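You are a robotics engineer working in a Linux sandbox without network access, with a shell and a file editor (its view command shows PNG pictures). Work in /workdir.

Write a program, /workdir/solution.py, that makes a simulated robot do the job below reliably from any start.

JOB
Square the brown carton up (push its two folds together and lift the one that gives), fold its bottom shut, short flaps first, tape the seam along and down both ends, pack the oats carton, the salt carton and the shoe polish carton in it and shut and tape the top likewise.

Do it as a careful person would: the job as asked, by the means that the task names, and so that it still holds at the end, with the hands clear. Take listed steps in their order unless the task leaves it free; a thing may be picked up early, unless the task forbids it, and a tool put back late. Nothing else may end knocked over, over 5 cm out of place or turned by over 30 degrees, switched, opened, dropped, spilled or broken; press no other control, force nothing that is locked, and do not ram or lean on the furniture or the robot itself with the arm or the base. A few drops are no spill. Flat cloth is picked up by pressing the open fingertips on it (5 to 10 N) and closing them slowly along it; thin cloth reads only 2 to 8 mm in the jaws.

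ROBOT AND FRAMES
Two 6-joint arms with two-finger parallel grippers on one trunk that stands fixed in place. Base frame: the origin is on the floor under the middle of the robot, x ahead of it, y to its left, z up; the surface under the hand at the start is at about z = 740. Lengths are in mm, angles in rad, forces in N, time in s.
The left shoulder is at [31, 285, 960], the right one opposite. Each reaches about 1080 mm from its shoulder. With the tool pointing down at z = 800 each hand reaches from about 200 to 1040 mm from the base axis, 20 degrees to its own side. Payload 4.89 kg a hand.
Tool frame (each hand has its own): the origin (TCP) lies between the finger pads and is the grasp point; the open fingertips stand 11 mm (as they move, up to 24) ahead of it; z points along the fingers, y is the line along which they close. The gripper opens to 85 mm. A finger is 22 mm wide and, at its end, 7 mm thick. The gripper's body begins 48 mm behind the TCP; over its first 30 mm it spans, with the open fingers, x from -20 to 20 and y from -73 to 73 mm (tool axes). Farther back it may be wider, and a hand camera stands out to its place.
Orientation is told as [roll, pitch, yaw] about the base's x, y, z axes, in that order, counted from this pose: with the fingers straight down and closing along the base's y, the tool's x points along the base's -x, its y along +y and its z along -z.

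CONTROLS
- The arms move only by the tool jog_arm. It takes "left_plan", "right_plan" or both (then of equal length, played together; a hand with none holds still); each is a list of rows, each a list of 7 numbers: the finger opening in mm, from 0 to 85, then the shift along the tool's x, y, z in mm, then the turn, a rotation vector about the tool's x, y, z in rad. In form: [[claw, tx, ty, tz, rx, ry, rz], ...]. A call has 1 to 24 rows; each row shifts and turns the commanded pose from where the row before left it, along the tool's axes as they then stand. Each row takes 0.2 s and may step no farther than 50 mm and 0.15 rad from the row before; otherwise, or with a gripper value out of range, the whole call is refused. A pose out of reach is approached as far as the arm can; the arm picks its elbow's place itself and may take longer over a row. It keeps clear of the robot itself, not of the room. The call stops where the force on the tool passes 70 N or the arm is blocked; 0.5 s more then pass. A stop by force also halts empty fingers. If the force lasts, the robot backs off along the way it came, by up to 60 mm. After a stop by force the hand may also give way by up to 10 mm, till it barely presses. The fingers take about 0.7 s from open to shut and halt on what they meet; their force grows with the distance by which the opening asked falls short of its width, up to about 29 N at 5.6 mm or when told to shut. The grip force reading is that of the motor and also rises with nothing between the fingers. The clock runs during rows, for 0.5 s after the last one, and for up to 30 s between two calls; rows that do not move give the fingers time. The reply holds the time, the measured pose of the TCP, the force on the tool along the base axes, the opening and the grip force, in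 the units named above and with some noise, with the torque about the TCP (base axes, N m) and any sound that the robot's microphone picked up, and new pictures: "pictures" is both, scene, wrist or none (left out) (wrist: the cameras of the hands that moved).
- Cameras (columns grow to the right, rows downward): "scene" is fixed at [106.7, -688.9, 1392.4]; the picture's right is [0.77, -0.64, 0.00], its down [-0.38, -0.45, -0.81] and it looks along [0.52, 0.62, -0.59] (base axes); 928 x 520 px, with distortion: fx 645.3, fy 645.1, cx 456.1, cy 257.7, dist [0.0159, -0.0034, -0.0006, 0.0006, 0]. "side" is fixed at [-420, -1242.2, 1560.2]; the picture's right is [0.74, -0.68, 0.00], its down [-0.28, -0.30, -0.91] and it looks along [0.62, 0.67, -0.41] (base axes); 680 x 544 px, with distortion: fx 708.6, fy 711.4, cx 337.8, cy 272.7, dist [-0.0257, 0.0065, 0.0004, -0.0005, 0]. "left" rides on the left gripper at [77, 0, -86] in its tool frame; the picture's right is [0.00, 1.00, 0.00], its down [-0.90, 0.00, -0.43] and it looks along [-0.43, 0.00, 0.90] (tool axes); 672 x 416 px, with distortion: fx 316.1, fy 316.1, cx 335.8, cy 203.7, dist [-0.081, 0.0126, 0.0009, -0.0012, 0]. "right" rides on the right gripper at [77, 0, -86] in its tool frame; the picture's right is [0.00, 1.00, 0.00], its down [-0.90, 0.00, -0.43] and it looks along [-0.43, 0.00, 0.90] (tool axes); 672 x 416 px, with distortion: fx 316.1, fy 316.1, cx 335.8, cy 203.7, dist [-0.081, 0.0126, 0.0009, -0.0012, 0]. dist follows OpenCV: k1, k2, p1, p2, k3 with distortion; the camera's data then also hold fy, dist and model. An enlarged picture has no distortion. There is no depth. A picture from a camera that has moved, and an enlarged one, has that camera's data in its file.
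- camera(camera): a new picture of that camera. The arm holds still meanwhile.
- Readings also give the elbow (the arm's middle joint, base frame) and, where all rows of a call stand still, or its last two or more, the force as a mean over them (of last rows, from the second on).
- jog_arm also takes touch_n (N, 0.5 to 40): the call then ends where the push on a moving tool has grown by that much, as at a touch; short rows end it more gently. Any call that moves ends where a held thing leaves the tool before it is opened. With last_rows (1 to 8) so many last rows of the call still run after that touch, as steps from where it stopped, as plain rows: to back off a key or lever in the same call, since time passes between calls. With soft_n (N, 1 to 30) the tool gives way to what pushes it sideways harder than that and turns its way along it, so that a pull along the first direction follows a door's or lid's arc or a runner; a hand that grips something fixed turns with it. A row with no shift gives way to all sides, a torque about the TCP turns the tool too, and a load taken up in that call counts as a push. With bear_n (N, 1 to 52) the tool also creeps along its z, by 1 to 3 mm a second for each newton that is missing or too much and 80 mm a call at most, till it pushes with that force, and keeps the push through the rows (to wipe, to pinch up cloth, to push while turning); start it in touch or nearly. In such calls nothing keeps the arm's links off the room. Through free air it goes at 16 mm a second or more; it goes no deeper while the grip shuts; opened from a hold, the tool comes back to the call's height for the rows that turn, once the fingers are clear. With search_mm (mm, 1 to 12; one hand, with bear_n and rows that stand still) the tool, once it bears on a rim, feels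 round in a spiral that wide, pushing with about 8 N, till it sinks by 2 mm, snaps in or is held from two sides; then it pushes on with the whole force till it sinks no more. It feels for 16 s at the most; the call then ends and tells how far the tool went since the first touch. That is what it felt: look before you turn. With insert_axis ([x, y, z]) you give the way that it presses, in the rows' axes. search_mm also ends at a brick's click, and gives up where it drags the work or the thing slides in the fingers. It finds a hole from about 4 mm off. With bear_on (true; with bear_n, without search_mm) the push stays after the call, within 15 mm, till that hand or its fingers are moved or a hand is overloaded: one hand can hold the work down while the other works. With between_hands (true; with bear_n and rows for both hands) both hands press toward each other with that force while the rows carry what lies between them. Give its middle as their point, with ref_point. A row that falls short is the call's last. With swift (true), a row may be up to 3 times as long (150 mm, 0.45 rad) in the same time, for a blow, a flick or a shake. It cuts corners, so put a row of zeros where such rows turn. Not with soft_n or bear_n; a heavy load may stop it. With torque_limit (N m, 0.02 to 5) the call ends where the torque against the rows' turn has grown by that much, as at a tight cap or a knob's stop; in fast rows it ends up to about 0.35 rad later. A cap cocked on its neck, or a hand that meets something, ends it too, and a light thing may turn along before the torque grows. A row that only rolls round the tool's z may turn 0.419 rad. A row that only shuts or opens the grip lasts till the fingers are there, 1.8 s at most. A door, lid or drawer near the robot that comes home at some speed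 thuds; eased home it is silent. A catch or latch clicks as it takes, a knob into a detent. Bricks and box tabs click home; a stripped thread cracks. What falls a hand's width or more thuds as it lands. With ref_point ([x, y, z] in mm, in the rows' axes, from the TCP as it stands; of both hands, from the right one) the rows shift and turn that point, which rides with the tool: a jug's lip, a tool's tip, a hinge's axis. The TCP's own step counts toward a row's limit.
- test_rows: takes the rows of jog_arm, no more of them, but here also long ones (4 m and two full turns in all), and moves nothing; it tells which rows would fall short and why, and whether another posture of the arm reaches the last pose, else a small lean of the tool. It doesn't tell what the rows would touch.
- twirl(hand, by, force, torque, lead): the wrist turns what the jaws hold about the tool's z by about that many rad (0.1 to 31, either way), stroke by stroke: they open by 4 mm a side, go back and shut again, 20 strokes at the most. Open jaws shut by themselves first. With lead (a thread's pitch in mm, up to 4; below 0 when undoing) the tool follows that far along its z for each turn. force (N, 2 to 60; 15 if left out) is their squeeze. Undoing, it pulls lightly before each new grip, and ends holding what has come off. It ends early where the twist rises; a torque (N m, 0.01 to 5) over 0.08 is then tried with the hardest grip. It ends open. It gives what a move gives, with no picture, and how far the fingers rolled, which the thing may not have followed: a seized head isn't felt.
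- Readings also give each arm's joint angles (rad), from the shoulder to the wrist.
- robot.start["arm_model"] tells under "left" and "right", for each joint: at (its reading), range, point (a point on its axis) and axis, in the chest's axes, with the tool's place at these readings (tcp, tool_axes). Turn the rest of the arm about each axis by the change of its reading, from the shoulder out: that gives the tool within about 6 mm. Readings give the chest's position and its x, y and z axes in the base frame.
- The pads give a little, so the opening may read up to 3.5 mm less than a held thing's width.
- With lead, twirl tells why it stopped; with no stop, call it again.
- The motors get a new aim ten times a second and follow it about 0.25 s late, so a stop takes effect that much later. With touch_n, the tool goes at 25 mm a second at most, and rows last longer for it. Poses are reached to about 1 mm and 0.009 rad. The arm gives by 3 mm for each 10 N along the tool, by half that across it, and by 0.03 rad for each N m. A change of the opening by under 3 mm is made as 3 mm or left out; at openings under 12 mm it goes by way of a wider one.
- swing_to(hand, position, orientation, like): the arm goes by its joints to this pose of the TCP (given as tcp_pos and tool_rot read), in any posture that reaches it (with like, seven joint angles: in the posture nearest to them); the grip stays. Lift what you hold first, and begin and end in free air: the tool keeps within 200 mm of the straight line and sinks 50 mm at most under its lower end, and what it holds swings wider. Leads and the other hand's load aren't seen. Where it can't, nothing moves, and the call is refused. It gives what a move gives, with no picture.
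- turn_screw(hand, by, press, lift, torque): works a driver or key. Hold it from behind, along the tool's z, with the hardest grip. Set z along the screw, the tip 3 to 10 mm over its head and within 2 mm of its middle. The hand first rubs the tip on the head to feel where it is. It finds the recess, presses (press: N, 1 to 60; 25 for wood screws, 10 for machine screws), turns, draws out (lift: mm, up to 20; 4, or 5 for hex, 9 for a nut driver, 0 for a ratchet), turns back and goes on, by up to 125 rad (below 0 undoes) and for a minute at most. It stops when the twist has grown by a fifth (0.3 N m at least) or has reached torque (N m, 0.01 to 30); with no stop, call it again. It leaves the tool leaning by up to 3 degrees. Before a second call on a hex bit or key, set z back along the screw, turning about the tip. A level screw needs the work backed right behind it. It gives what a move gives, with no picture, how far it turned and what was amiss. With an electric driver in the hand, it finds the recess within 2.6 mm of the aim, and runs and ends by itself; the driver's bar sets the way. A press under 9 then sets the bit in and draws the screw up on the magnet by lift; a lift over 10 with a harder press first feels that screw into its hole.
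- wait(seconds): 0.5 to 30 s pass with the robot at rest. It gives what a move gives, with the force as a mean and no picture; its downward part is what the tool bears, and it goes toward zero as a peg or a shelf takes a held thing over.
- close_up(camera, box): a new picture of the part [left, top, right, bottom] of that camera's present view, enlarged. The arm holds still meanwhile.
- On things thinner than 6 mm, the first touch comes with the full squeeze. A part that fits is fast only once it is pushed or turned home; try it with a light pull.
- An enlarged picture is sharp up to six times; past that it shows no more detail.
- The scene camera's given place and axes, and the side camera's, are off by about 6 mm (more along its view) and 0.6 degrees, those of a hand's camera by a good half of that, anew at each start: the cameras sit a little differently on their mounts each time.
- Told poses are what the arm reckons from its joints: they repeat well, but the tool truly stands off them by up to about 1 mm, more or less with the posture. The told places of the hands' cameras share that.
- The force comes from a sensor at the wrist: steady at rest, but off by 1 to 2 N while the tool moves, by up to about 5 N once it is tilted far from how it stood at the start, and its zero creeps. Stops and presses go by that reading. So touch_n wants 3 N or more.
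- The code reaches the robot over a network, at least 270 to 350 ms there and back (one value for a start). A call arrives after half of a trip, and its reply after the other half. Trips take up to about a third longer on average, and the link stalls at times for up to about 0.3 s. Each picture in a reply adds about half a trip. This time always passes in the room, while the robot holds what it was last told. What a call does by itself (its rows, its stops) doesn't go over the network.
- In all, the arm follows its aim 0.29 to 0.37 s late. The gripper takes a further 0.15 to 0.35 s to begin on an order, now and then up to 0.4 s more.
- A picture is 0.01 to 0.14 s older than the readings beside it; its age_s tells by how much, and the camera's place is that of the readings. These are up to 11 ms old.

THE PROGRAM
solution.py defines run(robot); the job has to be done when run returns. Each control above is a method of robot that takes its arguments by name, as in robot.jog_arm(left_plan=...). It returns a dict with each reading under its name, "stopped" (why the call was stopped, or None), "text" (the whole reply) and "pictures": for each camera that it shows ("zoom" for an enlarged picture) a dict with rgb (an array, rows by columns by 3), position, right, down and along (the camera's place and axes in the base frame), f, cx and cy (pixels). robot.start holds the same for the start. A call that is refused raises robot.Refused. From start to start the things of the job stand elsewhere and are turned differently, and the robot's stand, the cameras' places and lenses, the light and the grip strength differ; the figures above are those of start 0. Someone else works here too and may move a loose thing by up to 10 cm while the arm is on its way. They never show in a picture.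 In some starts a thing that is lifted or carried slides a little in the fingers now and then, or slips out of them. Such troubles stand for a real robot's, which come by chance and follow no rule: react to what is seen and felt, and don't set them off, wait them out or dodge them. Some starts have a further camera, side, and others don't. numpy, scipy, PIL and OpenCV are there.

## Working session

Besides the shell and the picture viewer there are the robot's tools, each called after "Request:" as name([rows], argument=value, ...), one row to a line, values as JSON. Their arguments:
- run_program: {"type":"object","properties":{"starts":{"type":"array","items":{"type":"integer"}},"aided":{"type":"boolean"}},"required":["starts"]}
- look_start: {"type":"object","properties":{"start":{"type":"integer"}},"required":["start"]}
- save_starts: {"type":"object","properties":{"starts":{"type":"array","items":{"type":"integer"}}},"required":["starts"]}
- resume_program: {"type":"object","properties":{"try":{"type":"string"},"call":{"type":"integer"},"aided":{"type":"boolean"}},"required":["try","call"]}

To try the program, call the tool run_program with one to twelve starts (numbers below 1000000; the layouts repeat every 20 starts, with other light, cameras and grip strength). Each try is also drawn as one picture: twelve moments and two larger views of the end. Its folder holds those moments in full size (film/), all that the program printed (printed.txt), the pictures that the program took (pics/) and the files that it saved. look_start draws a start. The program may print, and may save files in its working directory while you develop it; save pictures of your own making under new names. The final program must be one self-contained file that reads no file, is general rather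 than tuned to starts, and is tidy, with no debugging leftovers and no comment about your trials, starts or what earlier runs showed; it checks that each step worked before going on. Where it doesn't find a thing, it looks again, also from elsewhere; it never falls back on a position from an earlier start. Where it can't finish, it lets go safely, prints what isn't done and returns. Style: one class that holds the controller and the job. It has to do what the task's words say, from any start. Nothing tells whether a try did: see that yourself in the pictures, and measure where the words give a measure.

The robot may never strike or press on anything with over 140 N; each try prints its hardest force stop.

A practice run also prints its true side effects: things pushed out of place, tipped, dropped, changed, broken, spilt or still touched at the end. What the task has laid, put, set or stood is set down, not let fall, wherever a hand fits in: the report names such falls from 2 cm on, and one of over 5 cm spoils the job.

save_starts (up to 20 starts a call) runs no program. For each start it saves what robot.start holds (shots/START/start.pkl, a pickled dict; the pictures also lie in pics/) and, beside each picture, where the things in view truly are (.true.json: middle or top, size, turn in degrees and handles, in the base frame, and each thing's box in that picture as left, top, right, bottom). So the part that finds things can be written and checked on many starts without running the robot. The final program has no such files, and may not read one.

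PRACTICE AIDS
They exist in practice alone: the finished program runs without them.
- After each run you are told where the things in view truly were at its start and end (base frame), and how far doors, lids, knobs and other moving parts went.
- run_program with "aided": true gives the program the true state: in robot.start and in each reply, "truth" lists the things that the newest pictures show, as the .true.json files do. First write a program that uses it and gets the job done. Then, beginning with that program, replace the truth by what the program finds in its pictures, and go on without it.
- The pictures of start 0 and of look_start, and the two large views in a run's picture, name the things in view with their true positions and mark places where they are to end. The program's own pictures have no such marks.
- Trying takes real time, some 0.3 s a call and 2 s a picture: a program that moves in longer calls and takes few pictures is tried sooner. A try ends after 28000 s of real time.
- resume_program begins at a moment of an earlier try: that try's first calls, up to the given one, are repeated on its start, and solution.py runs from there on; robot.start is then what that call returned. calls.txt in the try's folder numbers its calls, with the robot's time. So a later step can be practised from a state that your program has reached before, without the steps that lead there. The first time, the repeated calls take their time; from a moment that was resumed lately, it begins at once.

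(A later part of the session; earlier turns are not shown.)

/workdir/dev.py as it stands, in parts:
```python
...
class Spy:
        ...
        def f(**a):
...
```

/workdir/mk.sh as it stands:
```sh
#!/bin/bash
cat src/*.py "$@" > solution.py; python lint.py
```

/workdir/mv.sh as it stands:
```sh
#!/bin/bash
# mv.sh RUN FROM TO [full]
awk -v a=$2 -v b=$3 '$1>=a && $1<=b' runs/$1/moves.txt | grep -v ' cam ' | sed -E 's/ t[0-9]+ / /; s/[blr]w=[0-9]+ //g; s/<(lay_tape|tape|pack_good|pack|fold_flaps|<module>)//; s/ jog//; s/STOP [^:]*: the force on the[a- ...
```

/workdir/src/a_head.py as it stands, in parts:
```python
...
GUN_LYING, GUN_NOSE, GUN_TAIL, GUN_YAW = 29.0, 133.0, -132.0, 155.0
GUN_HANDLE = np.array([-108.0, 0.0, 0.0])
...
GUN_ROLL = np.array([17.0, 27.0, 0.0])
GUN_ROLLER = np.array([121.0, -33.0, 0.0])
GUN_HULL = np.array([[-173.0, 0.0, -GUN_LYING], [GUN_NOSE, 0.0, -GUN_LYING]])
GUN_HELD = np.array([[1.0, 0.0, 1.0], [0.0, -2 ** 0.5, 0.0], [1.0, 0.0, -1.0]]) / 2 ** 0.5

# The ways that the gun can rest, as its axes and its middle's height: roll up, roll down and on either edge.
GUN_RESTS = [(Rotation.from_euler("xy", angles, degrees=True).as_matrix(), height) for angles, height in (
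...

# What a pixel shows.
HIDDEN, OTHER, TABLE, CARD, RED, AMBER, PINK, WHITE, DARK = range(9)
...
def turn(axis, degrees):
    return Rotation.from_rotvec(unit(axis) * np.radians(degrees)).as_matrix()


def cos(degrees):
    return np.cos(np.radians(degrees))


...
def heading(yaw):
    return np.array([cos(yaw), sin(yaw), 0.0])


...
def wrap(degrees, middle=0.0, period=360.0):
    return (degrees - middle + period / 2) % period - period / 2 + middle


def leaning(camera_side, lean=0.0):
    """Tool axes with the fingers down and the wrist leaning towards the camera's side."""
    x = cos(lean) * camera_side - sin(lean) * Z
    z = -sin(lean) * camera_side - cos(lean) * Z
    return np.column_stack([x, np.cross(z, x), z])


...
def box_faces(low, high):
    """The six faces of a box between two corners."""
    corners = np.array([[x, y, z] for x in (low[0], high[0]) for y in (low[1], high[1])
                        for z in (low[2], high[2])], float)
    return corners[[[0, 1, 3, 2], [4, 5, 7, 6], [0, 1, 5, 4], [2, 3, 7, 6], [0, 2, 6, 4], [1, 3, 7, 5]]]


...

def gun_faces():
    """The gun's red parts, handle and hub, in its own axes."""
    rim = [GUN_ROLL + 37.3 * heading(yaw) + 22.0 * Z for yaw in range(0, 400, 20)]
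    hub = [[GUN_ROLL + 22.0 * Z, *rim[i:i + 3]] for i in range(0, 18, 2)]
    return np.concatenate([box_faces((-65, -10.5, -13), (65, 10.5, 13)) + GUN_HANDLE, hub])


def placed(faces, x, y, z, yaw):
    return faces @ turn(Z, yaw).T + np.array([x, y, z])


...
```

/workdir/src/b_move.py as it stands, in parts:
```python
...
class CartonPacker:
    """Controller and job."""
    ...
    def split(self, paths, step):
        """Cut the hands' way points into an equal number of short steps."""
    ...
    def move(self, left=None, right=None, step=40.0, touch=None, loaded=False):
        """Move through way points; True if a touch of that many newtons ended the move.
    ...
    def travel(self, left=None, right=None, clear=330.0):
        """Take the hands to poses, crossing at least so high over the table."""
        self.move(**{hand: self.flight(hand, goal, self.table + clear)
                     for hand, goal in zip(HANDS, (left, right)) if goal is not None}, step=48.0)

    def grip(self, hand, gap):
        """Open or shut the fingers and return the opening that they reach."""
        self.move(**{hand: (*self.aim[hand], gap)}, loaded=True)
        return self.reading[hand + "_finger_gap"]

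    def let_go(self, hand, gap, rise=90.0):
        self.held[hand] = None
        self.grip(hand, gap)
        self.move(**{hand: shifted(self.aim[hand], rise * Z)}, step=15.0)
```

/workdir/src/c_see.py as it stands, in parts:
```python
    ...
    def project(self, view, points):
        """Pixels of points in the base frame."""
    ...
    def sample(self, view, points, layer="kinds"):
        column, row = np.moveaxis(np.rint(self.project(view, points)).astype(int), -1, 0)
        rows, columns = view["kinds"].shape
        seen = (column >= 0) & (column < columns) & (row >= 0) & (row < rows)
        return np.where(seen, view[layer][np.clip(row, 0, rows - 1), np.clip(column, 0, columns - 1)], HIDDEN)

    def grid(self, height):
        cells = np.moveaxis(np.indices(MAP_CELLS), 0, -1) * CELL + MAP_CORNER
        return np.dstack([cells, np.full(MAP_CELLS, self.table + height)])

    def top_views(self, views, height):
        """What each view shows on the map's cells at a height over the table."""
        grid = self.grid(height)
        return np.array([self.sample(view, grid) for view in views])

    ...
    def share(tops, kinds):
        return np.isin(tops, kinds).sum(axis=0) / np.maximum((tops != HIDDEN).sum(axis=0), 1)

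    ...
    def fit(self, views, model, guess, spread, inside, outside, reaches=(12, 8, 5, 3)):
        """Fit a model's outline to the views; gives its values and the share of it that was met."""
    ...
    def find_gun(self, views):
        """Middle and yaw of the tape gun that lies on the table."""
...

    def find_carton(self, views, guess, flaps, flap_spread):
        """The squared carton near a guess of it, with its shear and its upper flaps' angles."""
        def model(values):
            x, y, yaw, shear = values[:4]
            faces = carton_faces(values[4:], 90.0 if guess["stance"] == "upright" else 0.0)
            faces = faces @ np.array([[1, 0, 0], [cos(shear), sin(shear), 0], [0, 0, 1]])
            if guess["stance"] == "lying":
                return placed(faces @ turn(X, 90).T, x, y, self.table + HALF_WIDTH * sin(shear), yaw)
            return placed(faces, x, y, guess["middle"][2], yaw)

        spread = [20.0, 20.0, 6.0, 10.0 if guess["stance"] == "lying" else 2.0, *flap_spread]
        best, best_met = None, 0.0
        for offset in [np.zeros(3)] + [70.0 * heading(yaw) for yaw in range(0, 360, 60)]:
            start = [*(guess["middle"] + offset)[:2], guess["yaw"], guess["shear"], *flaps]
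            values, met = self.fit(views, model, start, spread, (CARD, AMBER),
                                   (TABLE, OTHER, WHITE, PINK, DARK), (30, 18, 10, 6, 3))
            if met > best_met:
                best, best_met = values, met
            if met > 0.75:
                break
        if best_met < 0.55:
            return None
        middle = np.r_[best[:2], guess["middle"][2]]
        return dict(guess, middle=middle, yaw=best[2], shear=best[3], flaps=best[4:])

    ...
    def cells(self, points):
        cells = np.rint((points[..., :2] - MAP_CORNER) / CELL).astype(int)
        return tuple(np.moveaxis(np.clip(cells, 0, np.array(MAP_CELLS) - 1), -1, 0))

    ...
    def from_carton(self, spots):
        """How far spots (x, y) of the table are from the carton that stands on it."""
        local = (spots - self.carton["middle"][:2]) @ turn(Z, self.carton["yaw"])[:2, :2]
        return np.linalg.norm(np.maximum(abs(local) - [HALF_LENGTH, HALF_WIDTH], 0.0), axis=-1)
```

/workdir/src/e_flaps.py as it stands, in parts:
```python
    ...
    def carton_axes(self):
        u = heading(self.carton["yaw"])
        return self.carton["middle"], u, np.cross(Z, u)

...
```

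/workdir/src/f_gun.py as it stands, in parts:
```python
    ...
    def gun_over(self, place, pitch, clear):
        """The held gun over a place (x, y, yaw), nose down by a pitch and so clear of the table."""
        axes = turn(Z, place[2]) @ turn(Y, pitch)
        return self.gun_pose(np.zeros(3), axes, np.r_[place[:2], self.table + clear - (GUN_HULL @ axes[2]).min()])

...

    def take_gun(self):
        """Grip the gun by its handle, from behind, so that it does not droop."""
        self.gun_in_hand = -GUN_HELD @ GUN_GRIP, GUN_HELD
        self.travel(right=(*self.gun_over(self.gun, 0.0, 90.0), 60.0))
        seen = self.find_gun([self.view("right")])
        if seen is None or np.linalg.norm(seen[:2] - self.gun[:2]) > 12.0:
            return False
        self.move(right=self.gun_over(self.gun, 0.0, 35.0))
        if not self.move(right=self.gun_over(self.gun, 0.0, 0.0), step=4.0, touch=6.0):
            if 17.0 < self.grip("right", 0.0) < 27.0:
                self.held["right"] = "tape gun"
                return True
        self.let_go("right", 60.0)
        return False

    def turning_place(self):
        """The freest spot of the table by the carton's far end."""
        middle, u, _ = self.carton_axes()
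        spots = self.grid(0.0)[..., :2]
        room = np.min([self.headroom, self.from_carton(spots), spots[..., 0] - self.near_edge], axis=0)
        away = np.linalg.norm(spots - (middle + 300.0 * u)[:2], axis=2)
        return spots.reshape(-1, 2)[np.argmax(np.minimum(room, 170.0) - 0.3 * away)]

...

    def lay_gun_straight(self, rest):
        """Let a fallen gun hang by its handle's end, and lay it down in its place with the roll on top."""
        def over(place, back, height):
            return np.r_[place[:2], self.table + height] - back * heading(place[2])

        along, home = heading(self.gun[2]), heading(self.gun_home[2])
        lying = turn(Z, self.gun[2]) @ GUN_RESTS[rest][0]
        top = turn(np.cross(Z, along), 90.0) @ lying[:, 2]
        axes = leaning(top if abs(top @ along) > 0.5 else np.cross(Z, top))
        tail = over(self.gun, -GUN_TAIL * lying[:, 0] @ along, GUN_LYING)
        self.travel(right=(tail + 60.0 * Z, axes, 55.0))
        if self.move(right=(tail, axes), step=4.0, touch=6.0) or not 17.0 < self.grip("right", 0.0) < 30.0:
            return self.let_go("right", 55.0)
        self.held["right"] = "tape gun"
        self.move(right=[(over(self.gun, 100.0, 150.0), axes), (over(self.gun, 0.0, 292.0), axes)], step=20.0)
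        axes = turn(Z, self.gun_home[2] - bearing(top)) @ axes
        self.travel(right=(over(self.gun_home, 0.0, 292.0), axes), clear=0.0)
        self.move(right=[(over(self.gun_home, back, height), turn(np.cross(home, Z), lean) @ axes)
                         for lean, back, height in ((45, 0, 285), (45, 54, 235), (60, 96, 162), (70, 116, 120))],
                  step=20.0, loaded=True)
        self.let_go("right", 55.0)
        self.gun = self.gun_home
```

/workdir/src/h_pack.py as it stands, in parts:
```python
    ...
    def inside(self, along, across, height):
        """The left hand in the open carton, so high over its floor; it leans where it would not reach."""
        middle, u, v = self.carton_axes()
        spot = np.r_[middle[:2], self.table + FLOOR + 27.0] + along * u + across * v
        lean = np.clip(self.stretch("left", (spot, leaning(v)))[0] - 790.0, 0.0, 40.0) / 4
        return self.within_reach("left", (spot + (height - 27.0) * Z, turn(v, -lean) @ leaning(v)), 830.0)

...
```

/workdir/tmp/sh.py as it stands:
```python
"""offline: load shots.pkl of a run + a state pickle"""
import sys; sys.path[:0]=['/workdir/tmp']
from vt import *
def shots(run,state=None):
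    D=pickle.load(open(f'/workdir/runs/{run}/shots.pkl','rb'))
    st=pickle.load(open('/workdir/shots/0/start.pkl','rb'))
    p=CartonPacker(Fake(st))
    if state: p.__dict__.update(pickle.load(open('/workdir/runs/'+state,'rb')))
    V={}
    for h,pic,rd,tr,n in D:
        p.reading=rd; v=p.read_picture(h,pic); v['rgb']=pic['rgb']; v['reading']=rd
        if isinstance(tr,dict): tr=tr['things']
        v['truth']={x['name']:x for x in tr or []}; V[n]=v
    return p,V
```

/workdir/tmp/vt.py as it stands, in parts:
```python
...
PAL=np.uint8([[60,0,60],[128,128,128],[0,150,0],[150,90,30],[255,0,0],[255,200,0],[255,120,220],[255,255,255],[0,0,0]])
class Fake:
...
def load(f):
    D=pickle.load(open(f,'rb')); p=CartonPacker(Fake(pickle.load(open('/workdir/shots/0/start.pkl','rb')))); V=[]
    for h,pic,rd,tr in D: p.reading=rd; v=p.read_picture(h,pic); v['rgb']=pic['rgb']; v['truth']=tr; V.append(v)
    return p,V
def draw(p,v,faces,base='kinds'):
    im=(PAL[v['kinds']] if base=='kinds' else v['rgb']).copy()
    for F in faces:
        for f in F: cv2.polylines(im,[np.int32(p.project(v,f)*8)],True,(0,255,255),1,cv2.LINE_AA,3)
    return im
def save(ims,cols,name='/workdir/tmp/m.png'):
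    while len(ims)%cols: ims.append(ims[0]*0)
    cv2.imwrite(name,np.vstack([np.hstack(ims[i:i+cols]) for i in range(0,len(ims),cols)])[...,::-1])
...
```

Request:
resume_program(try="042_start108", call=63, aided=true)

```text
start 108: the program ran to its end; ended at 202 s after 9 calls; force stops 0; side effects: order gun is still touched; picture: runs/044_start108/film.png
truly, at the start (base frame, mm): brown carton middle [578.0, -122.0, 742.0], turned -102.0 degrees; oats carton middle [595.0, 112.0, 760.0], turned 172.0 degrees; brown carton inside top [535.0, -112.0, 828.0], turned -102.0 degrees; salt carton middle [618.0, 214.0, 758.0], turned -138.0 degrees; shoe polish carton middle [472.0, 100.0, 755.0], turned -74.0 degrees; brown carton back wall middle [544.0, -288.0, 752.0], turned to 178.0 degrees (shut 90.0, open 0.0); brown carton back bottom flap middle [452.0, -269.0, 752.0], turned to 0.0 degrees (shut 90.0, open 0.0); brown carton right wall middle [537.0, -322.0, 745.0], turned to 2.0 degrees (shut 90.0, open 0.0); brown carton right bottom flap middle [448.0, -304.0, 745.0], turned to -0.0 degrees (shut 90.0, open 0.0); brown carton back top flap middle [636.0, -307.0, 752.0], turned to 0.0 degrees (shut 90.0, open 0.0); brown carton front bottom flap middle [486.0, -102.0, 742.0], turned to 0.0 degrees (shut 90.0, open 0.0); brown carton left wall middle [585.0, -87.0, 749.0], turned to 2.0 degrees (shut 90.0, open 0.0); brown carton left bottom flap middle [497.0, -69.0, 749.0], turned to 0.0 degrees (shut 90.0, open 0.0); brown carton right top flap middle [625.0, -341.0, 745.0], turned to -0.0 degrees (shut 90.0, open 0.0); brown carton front top flap middle [670.0, -141.0, 742.0], turned to 0.0 degrees (shut 90.0, open 0.0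); brown carton left top flap middle [673.0, -105.0, 749.0], turned to 0.0 degrees (shut 90.0, open 0.0)
truly, at the end (base frame, mm): brown carton middle [518.0, -313.0, 876.0], turned -45.0 degrees; oats carton middle [595.0, 112.0, 760.0], turned 172.0 degrees; brown carton inside top [579.0, -252.0, 921.0], turned -45.0 degrees; salt carton middle [618.0, 214.0, 758.0], turned -138.0 degrees; shoe polish carton middle [472.0, 100.0, 755.0], turned -74.0 degrees; red tape gun middle [873.0, -644.0, 836.0], turned 91.0 degrees; top basket middle [615.0, -770.0, 767.0], turned -2.0 degrees; leaflet middle [969.0, -1025.0, 873.0], turned -90.0 degrees; brown carton left bottom flap middle [524.0, -196.0, 926.0], turned to 86.8 degrees (shut 90.0, open 0.0); brown carton front bottom flap middle [538.0, -293.0, 959.0], turned to 42.7 degrees (shut 90.0, open 0.0); brown carton back bottom flap middle [621.0, -212.0, 959.0], turned to 42.2 degrees (shut 90.0, open 0.0); brown carton left wall middle [494.0, -166.0, 876.0], turned to 89.8 degrees (shut 90.0, open 0.0); brown carton right wall middle [665.0, -339.0, 876.0], turned to 89.8 degrees (shut 90.0, open 0.0); brown carton right top flap middle [665.0, -339.0, 787.0], turned to -0.0 degrees (shut 90.0, open 0.0); brown carton right bottom flap middle [635.0, -308.0, 926.0], turned to 86.8 degrees (shut 90.0, open 0.0); brown carton back wall middle [641.0, -191.0, 876.0], turned to 90.2 degrees (shut 90.0, open 0.0)
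truly, parts that move: brown carton back wall turns from 90 (shut) to 0 (open) degrees: 178 at the start, 90.2 to 178 on the way, 90.2 at the end; brown carton back bottom flap turns from 90 (shut) to 0 (open) degrees: 0 at the start, 0 to 42.2 on the way, 42.2 at the end; brown carton right wall turns from 90 (shut) to 0 (open) degrees: 2 at the start, 2 to 89.8 on the way, 89.8 at the end; brown carton right bottom flap turns from 90 (shut) to 0 (open) degrees: -0 at the start, -0 to 86.8 on the way, 86.8 at the end; brown carton back top flap turns from 90 (shut) to 0 (open) degrees: 0 at the start, 0 to 0.2 on the way, 0.2 at the end; brown carton front bottom flap turns from 90 (shut) to 0 (open) degrees: 0 at the start, 0 to 42.7 on the way, 42.7 at the end; brown carton left wall turns from 90 (shut) to 0 (open) degrees: 2 at the start, 2 to 89.8 on the way, 89.8 at the end; brown carton left bottom flap turns from 90 (shut) to 0 (open) degrees: 0 at the start, 0 to 86.8 on the way, 86.8 at the end
FAILED 72 a pose is out of reach ['drops', 'move']
```

```bash
cd /workdir && python - <<'P'
s=open('src/f_gun.py').read()
s=s.replace("(middle + 300.0 * u)[:2], axis=2)","(middle + 250.0 * u - 150.0 * v)[:2], axis=2)").replace("middle, u, _ = self.carton_axes()\n        spots","middle, u, v = self.carton_axes()\n        spots").replace("np.minimum(room, 170.0) - 0.3 * away","np.minimum(room, 180.0) - 0.4 * away")
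open('src/f_gun.py','w').write(s)
P
./mk.sh dev.py t.py | grep -v "no attr"; cd tmp;  cat > t1.py <<'P'
from sh import *
import glob
for run in sorted(glob.glob('/workdir/runs/042_*')+glob.glob('/workdir/runs/037_*')):
    st=sorted(glob.glob(f'{run}/state*.pkl'),key=lambda f:int(f.split('state')[-1][:-4]))
    if len(st)<4: continue
    S=pickle.load(open(st[3],'rb')); p=CartonPacker(Fake(pickle.load(open('/workdir/shots/0/start.pkl','rb')))); p.__dict__.update(S)
    t=p.turning_place(); print(run[-3:],p.carton['middle'][:2].round(),t,'room %.0f %.0f %.0f'%(p.headroom[p.cells(t)],p.from_carton(t),t[0]-p.near_edge),'gun',(p.gun[:2]+110*heading(p.gun[2])[:2]).round())
P
python t1.py
```

```text
rt0 [ 552. -272.] [ 631. -594.] room 190 180 285 gun [ 607. -625.]
rt1 [ 621. -233.] [ 700. -555.] room 246 180 210 gun [ 799. -594.]
rt2 [ 598. -183.] [ 679. -504.] room 195 180 288 gun [ 659. -502.]
rt3 [ 597. -184.] [ 679. -504.] room 181 179 288 gun [ 690. -524.]
105 [ 600. -182.] [ 676. -504.] room 246 180 231 gun [ 734. -521.]
108 [ 581. -253.] [ 655. -549.] room 154 154 264 gun [ 740. -553.]
109 [ 600. -181.] [ 685. -501.] room 187 181 291 gun [ 743. -505.]
110 [ 571. -182.] [ 658. -501.] room 212 180 318 gun [ 651. -572.]
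111 [ 602. -162.] [ 682. -477.] room 174 174 285 gun [ 676. -449.]
113 [ 652. -180.] [ 730. -501.] room 194 180 237 gun [ 744. -635.]
114 [ 627. -240.] [ 709. -561.] room 210 180 213 gun [ 745. -685.]
```

```bash
cd /workdir && sed -i 's/(middle + 250.0 \* u - 150.0 \* v)/(middle + 220.0 * u - 220.0 * v)/; s/np.minimum(room, 180.0)/np.minimum(room, 175.0)/' src/f_gun.py && ./mk.sh dev.py t.py | grep -v "no attr"; cd tmp; python t1.py
```

```text
rt0 [ 552. -272.] [ 544. -594.] room 203 174 198 gun [ 607. -625.]
rt1 [ 621. -233.] [ 664. -558.] room 238 176 174 gun [ 799. -594.]
rt2 [ 598. -183.] [ 598. -507.] room 195 176 207 gun [ 659. -502.]
rt3 [ 597. -184.] [ 601. -507.] room 239 175 210 gun [ 690. -524.]
105 [ 600. -182.] [ 619. -507.] room 240 175 174 gun [ 734. -521.]
108 [ 581. -253.] [ 583. -549.] room 147 148 192 gun [ 740. -553.]
109 [ 600. -181.] [ 601. -504.] room 192 175 207 gun [ 743. -505.]
110 [ 571. -182.] [ 568. -504.] room 245 175 228 gun [ 651. -572.]
111 [ 602. -162.] [ 598. -480.] room 168 170 201 gun [ 676. -449.]
113 [ 652. -180.] [ 667. -504.] room 233 174 174 gun [ 744. -635.]
114 [ 627. -240.] [ 670. -564.] room 200 175 174 gun [ 745. -685.]
```

Request:
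resume_program(try="042_start108", call=63, aided=true)

```text
start 108: the program ran to its end; ended at 462 s after 105 calls; force stops 0; side effects: none; picture: runs/045_start108/film.png
truly, at the start (base frame, mm): brown carton middle [578.0, -122.0, 742.0], turned -102.0 degrees; oats carton middle [595.0, 112.0, 760.0], turned 172.0 degrees; brown carton inside top [535.0, -112.0, 828.0], turned -102.0 degrees; salt carton middle [618.0, 214.0, 758.0], turned -138.0 degrees; shoe polish carton middle [472.0, 100.0, 755.0], turned -74.0 degrees; brown carton back wall middle [544.0, -288.0, 752.0], turned to 178.0 degrees (shut 90.0, open 0.0); brown carton back bottom flap middle [452.0, -269.0, 752.0], turned to 0.0 degrees (shut 90.0, open 0.0); brown carton right wall middle [537.0, -322.0, 745.0], turned to 2.0 degrees (shut 90.0, open 0.0); brown carton right bottom flap middle [448.0, -304.0, 745.0], turned to -0.0 degrees (shut 90.0, open 0.0); brown carton back top flap middle [636.0, -307.0, 752.0], turned to 0.0 degrees (shut 90.0, open 0.0); brown carton front bottom flap middle [486.0, -102.0, 742.0], turned to 0.0 degrees (shut 90.0, open 0.0); brown carton left wall middle [585.0, -87.0, 749.0], turned to 2.0 degrees (shut 90.0, open 0.0); brown carton left bottom flap middle [497.0, -69.0, 749.0], turned to 0.0 degrees (shut 90.0, open 0.0); brown carton right top flap middle [625.0, -341.0, 745.0], turned to -0.0 degrees (shut 90.0, open 0.0); brown carton front top flap middle [670.0, -141.0, 742.0], turned to 0.0 degrees (shut 90.0, open 0.0); brown carton left top flap middle [673.0, -105.0, 749.0], turned to 0.0 degrees (shut 90.0, open 0.0)
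truly, at the end (base frame, mm): brown carton middle [597.0, -275.0, 876.0], turned -23.0 degrees; oats carton middle [595.0, 112.0, 760.0], turned 172.0 degrees; brown carton inside top [630.0, -195.0, 921.0], turned -23.0 degrees; salt carton middle [618.0, 214.0, 758.0], turned -138.0 degrees; shoe polish carton middle [472.0, 100.0, 755.0], turned -74.0 degrees; brown carton front bottom flap middle [608.0, -249.0, 959.0], turned to 42.2 degrees (shut 90.0, open 0.0); red tape gun middle [568.0, -453.0, 789.0], turned 154.0 degrees; brown carton left bottom flap middle [558.0, -165.0, 926.0], turned to 86.6 degrees (shut 90.0, open 0.0); brown carton back bottom flap middle [653.0, -142.0, 959.0], turned to 42.2 degrees (shut 90.0, open 0.0); brown carton left wall middle [518.0, -148.0, 876.0], turned to 89.9 degrees (shut 90.0, open 0.0); brown carton right bottom flap middle [703.0, -225.0, 926.0], turned to 86.6 degrees (shut 90.0, open 0.0); brown carton front top flap middle [597.0, -275.0, 783.0], turned to 0.9 degrees (shut 90.0, open 0.0); brown carton back wall middle [664.0, -115.0, 876.0], turned to 90.1 degrees (shut 90.0, open 0.0); brown carton right wall middle [743.0, -242.0, 876.0], turned to 89.9 degrees (shut 90.0, open 0.0)
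truly, parts that move: brown carton back wall turns from 90 (shut) to 0 (open) degrees: 178 at the start, 90.1 to 178 on the way, 90.1 at the end; brown carton back bottom flap turns from 90 (shut) to 0 (open) degrees: 0 at the start, 0 to 42.2 on the way, 42.2 at the end; brown carton right wall turns from 90 (shut) to 0 (open) degrees: 2 at the start, 2 to 89.9 on the way, 89.9 at the end; brown carton right bottom flap turns from 90 (shut) to 0 (open) degrees: -0 at the start, -0 to 86.8 on the way, 86.6 at the end; brown carton back top flap turns from 90 (shut) to 0 (open) degrees: 0 at the start, 0 to 0.4 on the way, 0.4 at the end; brown carton front bottom flap turns from 90 (shut) to 0 (open) degrees: 0 at the start, 0 to 42.7 on the way, 42.2 at the end; brown carton left wall turns from 90 (shut) to 0 (open) degrees: 2 at the start, 2 to 89.9 on the way, 89.9 at the end; brown carton left bottom flap turns from 90 (shut) to 0 (open) degrees: 0 at the start, 0 to 86.8 on the way, 86.6 at the end
firm True 12 84 [606.0, -581.0, 769.0] 131.0 0 [680.0, -641.0, 769.0] 0 -> 96 [-20.7 -51.3 -18. ] 0
firm True 20 119 [708.0, -518.0, 767.0] -142.0 176 [792.0, -473.0, 761.0] 1 -> 131 [10.1 -9.  -4. ] 0
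firm True 22 154 [579.0, -459.0, 827.0] 156.0 90 [624.0, -480.0, 908.0] 2 -> 162 [-183.4  105.7  153. ] 90
FAILED 168 the tape gun was not found ['drops', 'see_gun', 'search']
```

```bash
cd /workdir && ./mv.sh 045_start108 72 97 | cut -c1-150; ./mv.sh 045_start108 122 131; ./mv.sh 045_start108 140 163 | grep -v look; cd tmp; cat > t1.py <<'P'
from sh import *
p,V=shots('045_start108'); print(list(V))
ks=[81,84,116,119,154,162]; ks=[min(V,key=lambda k:abs(k-x)) for x in ks]
save([cv2.resize(V[k]['rgb'],None,fx=.62,fy=.62,interpolation=cv2.INTER_AREA) for k in ks],3)
P
python t1.py
```

```text
72 drops | r[609 -612 858] F[-0.2 0.3 -2.9] g22/29 c[579.5 -252.5 876. ] y-45.0 @red [574 -574 836 113 21]
73 drops | r[625 -601 857] F[0.1 0.5 -3. ] g22/28 c[579.5 -252.5 876. ] y-45.0 @red [581 -574 836 129 22]
75 grip<drops | r[625 -601 858] F[0. 0.1 1.1] g85/0 c[579.5 -252.5 876. ] y-45.0 @red [606 -581 769 131 0]
76 wai drops mean l[-0.3 -0.3 0. ] r[0.1 0.1 1.2] 
77 grip<let_go | r[625 -601 858] F[-0.3 0.2 1.1] g85/0 c[579.5 -252.5 876. ] y-45.0 
78 let_go<drops | r[625 -601 948] F[0.1 0.6 0.9] g85/0 c[579.5 -252.5 876. ] y-45.0 
79 travel<look | r[506 -627 1090] F[0.5 0.1 0.5] g85/0 c[579.5 -252.5 876. ] y-45.0 
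82 travel<look | r[660 -625 1089] F[-0.3 0.3 0.2] g85/0 c[579.5 -252.5 876. ] y-45.0 
85 travel<look | l[422 -95 1240] F[-0.5 0.2 -0.1] g85/0 c[579.5 -252.5 876. ] y-45.0 
86 see bottom up [580.3 -253.7 877. ] y-45.7 sh90 [74.4 71.7 43.8 44.5] met 0.92 | c[579.5 -252.5 876. ] y-45.0 
87 travel<lay_gun_straight | r[690 -654 1072] F[0.2 0.5 0.5] g55/0 c[579.5 -252.5 876. ] y-45.0 
88 travel<lay_gun_straight | r[691 -655 830] F[0.1 -0.3 0. ] g55/0 c[579.5 -252.5 876. ] y-45.0 
89 lay_gun_straight<drops | r[691 -654 769] F[0. 0.3 0.4] g55/0 c[579.5 -252.5 876. ] y-45.0 
90 grip<lay_gun_straight | r[691 -654 769] F[0.1 0.2 0.6] g22/28 c[579.5 -252.5 876. ] y-45.0 
91 lay_gun_straight<drops | r[605 -555 1033] F[0.4 0.3 -4.7] g22/29 c[579.5 -252.5 876. ] y-45.0 @red [527 -491 966 131 37]
92 travel<lay_gun_straight | r[739 -553 1032] F[-0.1 -0.1 -4.2] g22/29 c[630.5 -195. 876. ] y-23.0 @red [838 -532 965 2 37]
93 lay_gun_straight<drops | r[624 -555 860] F[1.6 -0.4 -3.7] g22/29 c[630.5 -195. 876. ] y-23.0 @red [719 -535 931 1 34]
94 grip<let_go | r[624 -555 861] F[1.5 -0.4 0. ] g56/0 c[630.5 -195. 876. ] y-23.0 heard=thud @red [704 -582 769 -17 0]
95 let_go<lay_gun_straight | r[624 -555 951] F[1.2 -0.2 -0.1] g56/0 c[630.5 -195. 876. ] y-23.0 
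97 travel<look | r[639 -634 1070] F[0.5 0.5 0.1] g85/0 c[630.5 -195. 876. ] y-23.0 
122 travel<lay_gun_straight | r[752 -522 1078] F[-0.3 -0.1 0.2] g55/0 c[630.5 -195. 876. ] y-23.0 
123 travel<lay_gun_straight | r[807 -463 829] F[0.2 0.2 0.1] g55/0 y-23.0 
124 lay_gun_straight<drops | r[806 -462 769] F[0.2 -0.3 0.2] g55/0 y-23.0 
125 grip<lay_gun_straight | r[806 -462 769] F[0.8 0. 0.4] g22/29 y-23.0 
126 lay_gun_straight<drops | r[702 -544 1032] F[0.2 0.2 -4.5] g22/29 c[630.5 -195. 876. ] y-23.0 @red [644 -568 915 -141 117]
127 travel<lay_gun_straight | r[740 -553 1033] F[-0.2 0.1 -4.4] g22/29 c[630.5 -195. 876. ] y-23.0 @red [679 -539 916 -177 116]
128 lay_gun_straight<drops | r[624 -554 862] F[0.9 -1. -0.5] g22/30 c[630.5 -195. 876. ] y-23.0 @red [747 -536 811 0 18]
129 grip<let_go | r[625 -553 860] F[1.2 -0.6 0.2] g56/0 c[630.5 -195. 876. ] y-23.0 @red [730 -544 769 -4 0]
130 let_go<lay_gun_straight | r[625 -554 950] F[1.1 -0.4 0. ] g56/0 c[630.5 -195. 876. ] y-23.0 
140 grip<take_gun | r[677 -558 772] F[1.2 -0.5 0.1] g22/29 c[630.5 -195. 876. ] y-23.0 
141 drops | r[627 -592 857] F[-0.2 0.1 -3. ] g22/28 c[630.5 -195. 876. ] y-23.0 @red [613 -543 836 86 21]
142 drops | r[673 -474 858] F[0.3 -0.2 -4.5] g22/28 c[630.5 -195. 876. ] y-23.0 @red [655 -522 836 -131 21]
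143 drops | r[630 -526 964] F[0.9 0.8 -2.6] g22/29 c[630.5 -195. 876. ] y-23.0 @red [648 -530 912 22 90]
145 grip<drops | r[630 -526 964] F[0.5 0.3 1.3] g85/0 c[630.5 -195. 876. ] y-23.0 @red [579 -459 827 156 90]
146 wai drops mean l[0. -0.4 -0.6] r[0.5 0.4 1.3] 
147 grip<let_go | r[630 -526 964] F[0.7 0.5 1.3] g85/0 c[630.5 -195. 876. ] y-23.0 
148 let_go<drops | r[629 -527 1055] F[1.2 0.5 1.2] g85/0 c[630.5 -195. 876. ] y-23.0 
156 see bottom up [629.9 -194.6 877. ] y-22.6 sh91 [78.8 80.6 43.8 42.6] met 0.86 | c[630.5 -195. 876. ] y-23.0 
157 travel<lay_gun_straight | r[639 -487 830] F[0.3 0.3 0.4] g55/0 y-23.0 @red [567 -453 790 154 90]
158 lay_gun_straight<drops | r[638 -487 769] F[-0.4 0.2 0.5] g55/0 y-23.0 
159 grip<lay_gun_straight | r[638 -487 769] F[-0.1 0.7 2.5] g34/29 y-23.0 
160 grip<let_go | r[638 -487 769] F[0.3 0.2 0.2] g55/0 y-23.0 
161 let_go<lay_gun_straight | r[638 -488 859] F[0. 0.3 -0.5] g55/0 c[630.5 -195. 876. ] y-23.0 
[65, 68, 74, 80, 81, 83, 84, 86, 96, 99, 102, 109, 115, 116, 118, 119, 121, 131, 134, 137, 144, 150, 151, 153, 154, 156, 162, 164, 166, 168]
```

View /workdir/tmp/m.png

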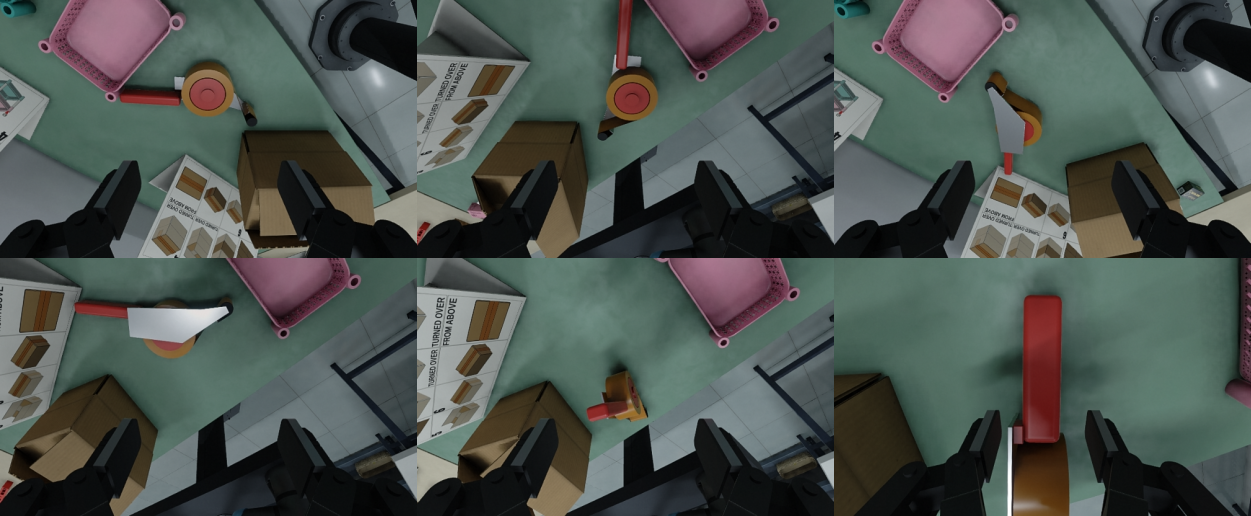

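```bash
cd /workdir
python - <<'P'
s=open('src/f_gun.py').read()
a=s.index('    def lay_gun_straight')
s=s[:a]+'''    def lay_gun_straight(self):
        """Draw a fallen gun by its handle's end to the free spot, and lay it there with the roll on top."""
        axes, height = GUN_RESTS[self.gun_rest]
        tail = GUN_TAIL * axes[:, 0] + (height - GUN_LYING) * Z
        tool = leaning(-X if self.gun_rest == FLIPPED else X)
        self.gun_in_hand = -tool.T @ [tail[0], 0.0, max(tail[2], 0.0)], tool.T
        self.travel(right=(*self.gun_over(self.gun, 0.0, 60.0), 55.0))
        if self.move(right=self.gun_over(self.gun, 0.0, 0.0), step=4.0, touch=6.0) or not self.grip_gun():
            return self.let_go("right", 55.0)
        back = 180.0 * (self.gun_rest == FLIPPED)
        start, end = (np.r_[self.turning_place(), wrap(yaw, GUN_YAW + back)] for yaw in (self.gun[2], 20.0 + back))
        way = [(self.gun, 12.0)] + [(spot, 12.0) for spot in np.linspace(start, end, 15)] + [(end, 0.0)]
        self.move(right=[self.gun_over(spot, pitch, 2.0) for spot, pitch in way], step=25.0, loaded=True)
        if self.gun_rest == FLIPPED:
            def vaulting(pitch, lean, clear):
                place = end - min(0.8 * pitch, GUN_NOSE * (1.0 + cos(pitch))) * heading(end[2])
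                return self.gun_over(place, pitch, clear)[0], self.gun_over(place, lean, clear)[1]

            self.move(right=[vaulting(pitch, pitch, 8.0) for pitch in range(10, 111, 20)]
                      + [vaulting(pitch, min(110.0, 225.0 - pitch), 1.0) for pitch in range(110, 181, 10)],
                      step=25.0, loaded=True)
        elif self.gun_rest != UPRIGHT:
            position, tool = self.aim["right"]
            plate = -turn(Z, end[2]) @ axes[:, 2]
            edge = np.r_[position[:2], self.table + 2.0] + GUN_LYING * plate
            tipping = [turn(np.cross(Z, plate), angle) for angle in (20, 40, 55)]
            self.move(right=[(edge + tip @ (position - edge), tip @ tool) for tip in tipping], step=20.0, loaded=True)
        self.let_go("right", 55.0)
        self.gun = end

'''
s=s.replace('''        if not self.move(right=self.gun_over(self.gun, 0.0, 0.0), step=4.0, touch=6.0):
            if 17.0 < self.grip("right", 0.0) < 27.0:
                self.held["right"] = "tape gun"
                return True
        self.let_go("right", 60.0)
        return False
''','''        if not self.move(right=self.gun_over(self.gun, 0.0, 0.0), step=4.0, touch=6.0) and self.grip_gun():
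            return True
        self.let_go("right", 60.0)
        return False
''')
s=s.replace('''    def take_gun(self):''','''    def grip_gun(self):
        if 17.0 < self.grip("right", 0.0) < 29.0:
            self.held["right"] = "tape gun"
        return self.held["right"] is not None

    def take_gun(self):''')
open('src/f_gun.py','w').write(s)
s=open('src/a_head.py').read()
s=s.replace("GUN_HULL = np.array([[-173.0, 0.0, -GUN_LYING], [GUN_NOSE, 0.0, -GUN_LYING]])","GUN_HULL = np.array([[-173.0, 0.0, -GUN_LYING], [GUN_NOSE, 0.0, -GUN_LYING], [GUN_NOSE, 0.0, GUN_LYING]])")
a=s.index('# The ways that the gun'); b=s.index('# What a pixel')
s=s[:a]+'''# The ways that the gun can rest, as its axes and its middle's height: on either side, then on its edge.
UPRIGHT, FLIPPED = 0, 1
GUN_RESTS = [(Rotation.from_euler("xy", angles, degrees=True).as_matrix(), height) for angles, height in (
    ((0, 0), GUN_LYING), ((180, -3), 30.0), ((-90, -21), 72.0), ((-90, 50), 83.0), ((90, -7), 31.0))]

'''+s[b:]
a=s.index('def gun_faces'); b=s.index('def placed')
s=s[:a]+'''def gun_faces(radius=37.3, heights=(22.0,)):
    """The gun's handle and discs round the roll's axle, in its own axes; left alone, its red parts."""
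    faces = list(box_faces((-65, -10.5, -13), (65, 10.5, 13)) + GUN_HANDLE)
    for height in heights:
        rim = [GUN_ROLL + radius * heading(yaw) + height * Z for yaw in range(0, 400, 20)]
        faces += [[GUN_ROLL + height * Z, *rim[i:i + 3]] for i in range(0, 18, 2)]
    return np.array(faces)


'''+s[b:]
open('src/a_head.py','w').write(s)
s=open('src/c_see.py').read()
s=s.replace('''    def find_carton(''','''    def find_fallen_gun(self, views):
        """Middle and yaw of the tape gun however it rests on the table, and the way that it rests."""
        amber = cv2.blur(np.float32(self.share(self.top_views(views, 45.0), (AMBER,))), (35, 35))
        rolls = self.grid(0.0)[::2, ::2][amber[::2, ::2] >= 0.5 * amber.max()]
        rolls = rolls[::len(rolls) // 600 + 1]
        handle = np.outer(np.linspace(-165.0, -85.0, 6), X)
        rim = np.array([GUN_ROLL + 44.0 * heading(yaw) for yaw in range(0, 360, 45)])
        faces = gun_faces(53.0, (-22.0, -8.0, 8.0, 22.0))
        found = []
        for rest, (axes, height) in enumerate(GUN_RESTS):
            def model(place, points=faces):
                return placed(points @ axes.T, place[0], place[1], self.table + height, place[2])

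            def cover(points, yaw, kinds):
                spots = rolls[:, None] + placed(points @ axes.T - axes @ GUN_ROLL * [1, 1, 0], 0, 0, height, yaw)
                return np.mean([np.isin(self.sample(view, spots), kinds) for view in views], axis=(0, 2))

            yaws = np.arange(0.0, 360.0, 6.0)
            scores = np.array([cover(handle, yaw, (RED, PINK)) + cover(rim, yaw, (AMBER, RED)) for yaw in yaws])
            index, roll = np.unravel_index(np.argmax(scores), scores.shape)
            guess = np.r_[(rolls[roll] - turn(Z, yaws[index]) @ axes @ GUN_ROLL)[:2], yaws[index]]
            place, met = self.fit(views, model, guess, [10.0, 10.0, 6.0], (RED, PINK, AMBER), (TABLE, CARD, DARK))
            found.append((met, rest, place))
        print([(round(m,2),r,q.round()) for m,r,q in found])
        met, rest, place = max(found)
        return (place, rest) if met > 0.35 else None

    def find_carton(''')
open('src/c_see.py','w').write(s)
P
cd tmp; cat > t1.py <<'P'
from sh import *
p,V=shots('045_start108'); ims=[]
for ks in ((81,84),(116,119),(151,154),(164,166),(168,)):
    t=V[ks[0]]['truth'].get('red tape gun'); t0=time.time()
    r=p.find_fallen_gun([V[k] for k in ks]); print(ks,r,t and (t['handles'],t['centre']),'%.1fs'%(time.time()-t0), p.find_gun([V[k] for k in ks]))
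    if r and len(ks)>1 and ks[0]>100:
        A,h=GUN_RESTS[r[1]]; F=placed(gun_faces(53.,(-22.,22.))@A.T,r[0][0],r[0][1],740+h,r[0][2])
        for k in ks:
            c=np.int32(p.project(V[k],F.mean(axis=(0,1)))); x,y=np.clip(c-[150,110],0,[372,196])
            ims+=[draw(p,V[k],[F],'rgb')[y:y+220,x:x+300],PAL[V[k]['kinds']][y:y+220,x:x+300]]
save(ims,4)
P
python t1.py
```

```text
[(np.float64(0.61), 0, array([ 607., -556.,  130.])), (np.float64(0.45), 1, array([ 578., -593.,  153.])), (np.float64(0.15), 2, array([ 609., -563.,  132.])), (np.float64(0.14), 3, array([ 584., -548.,  123.])), (np.float64(0.14), 4, array([ 601., -558.,  134.]))]
(81, 84) (array([ 606.7, -556.3,  130.4]), 0) ([[680.0, -641.0, 769.0]], [606.0, -581.0, 769.0]) 0.8s [ 606.9 -556.6  130.6]
[(np.float64(0.02), 0, array([ 601., -636.,   73.])), (np.float64(0.26), 1, array([ 702., -547.,  218.])), (np.float64(0.03), 2, array([ 619., -635.,   83.])), (np.float64(0.08), 3, array([ 657., -519.,   36.])), (np.float64(0.05), 4, array([ 602., -617.,   65.]))]
(116, 119) None ([[792.0, -473.0, 761.0]], [708.0, -518.0, 767.0]) 0.9s None
[(np.float64(0.15), 0, array([ 556., -408.,  187.])), (np.float64(0.13), 1, array([ 587., -439.,  204.])), (np.float64(0.16), 2, array([ 573., -435.,  202.])), (np.float64(0.31), 3, array([ 556., -448.,  153.])), (np.float64(0.13), 4, array([ 565., -443.,  204.]))]
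(151, 154) None ([[624.0, -480.0, 908.0]], [579.0, -459.0, 827.0]) 1.0s None
[(np.float64(0.31), 0, array([ 571., -410.,  135.])), (np.float64(0.27), 1, array([ 544., -449.,  155.])), (np.float64(0.65), 2, array([ 556., -452.,  155.])), (np.float64(0.06), 3, array([ 527., -445.,  101.])), (np.float64(0.13), 4, array([ 530., -423.,  154.]))]
(164, 166) (array([ 555.6, -451.8,  154.8]), 2) ([[652.0, -494.0, 772.0]], [568.0, -453.0, 789.0]) 0.9s None
[(np.float64(0.26), 0, array([ 580., -410.,  133.])), (np.float64(0.29), 1, array([ 554., -449.,  155.])), (np.float64(0.53), 2, array([ 555., -447.,  153.])), (np.float64(0.25), 3, array([ 533., -410.,   98.])), (np.float64(0.38), 4, array([ 545., -436.,  152.]))]
(168,) (array([ 554.7, -447. ,  152.9]), 2) ([[652.0, -494.0, 772.0]], [568.0, -453.0, 789.0]) 0.6s None
```

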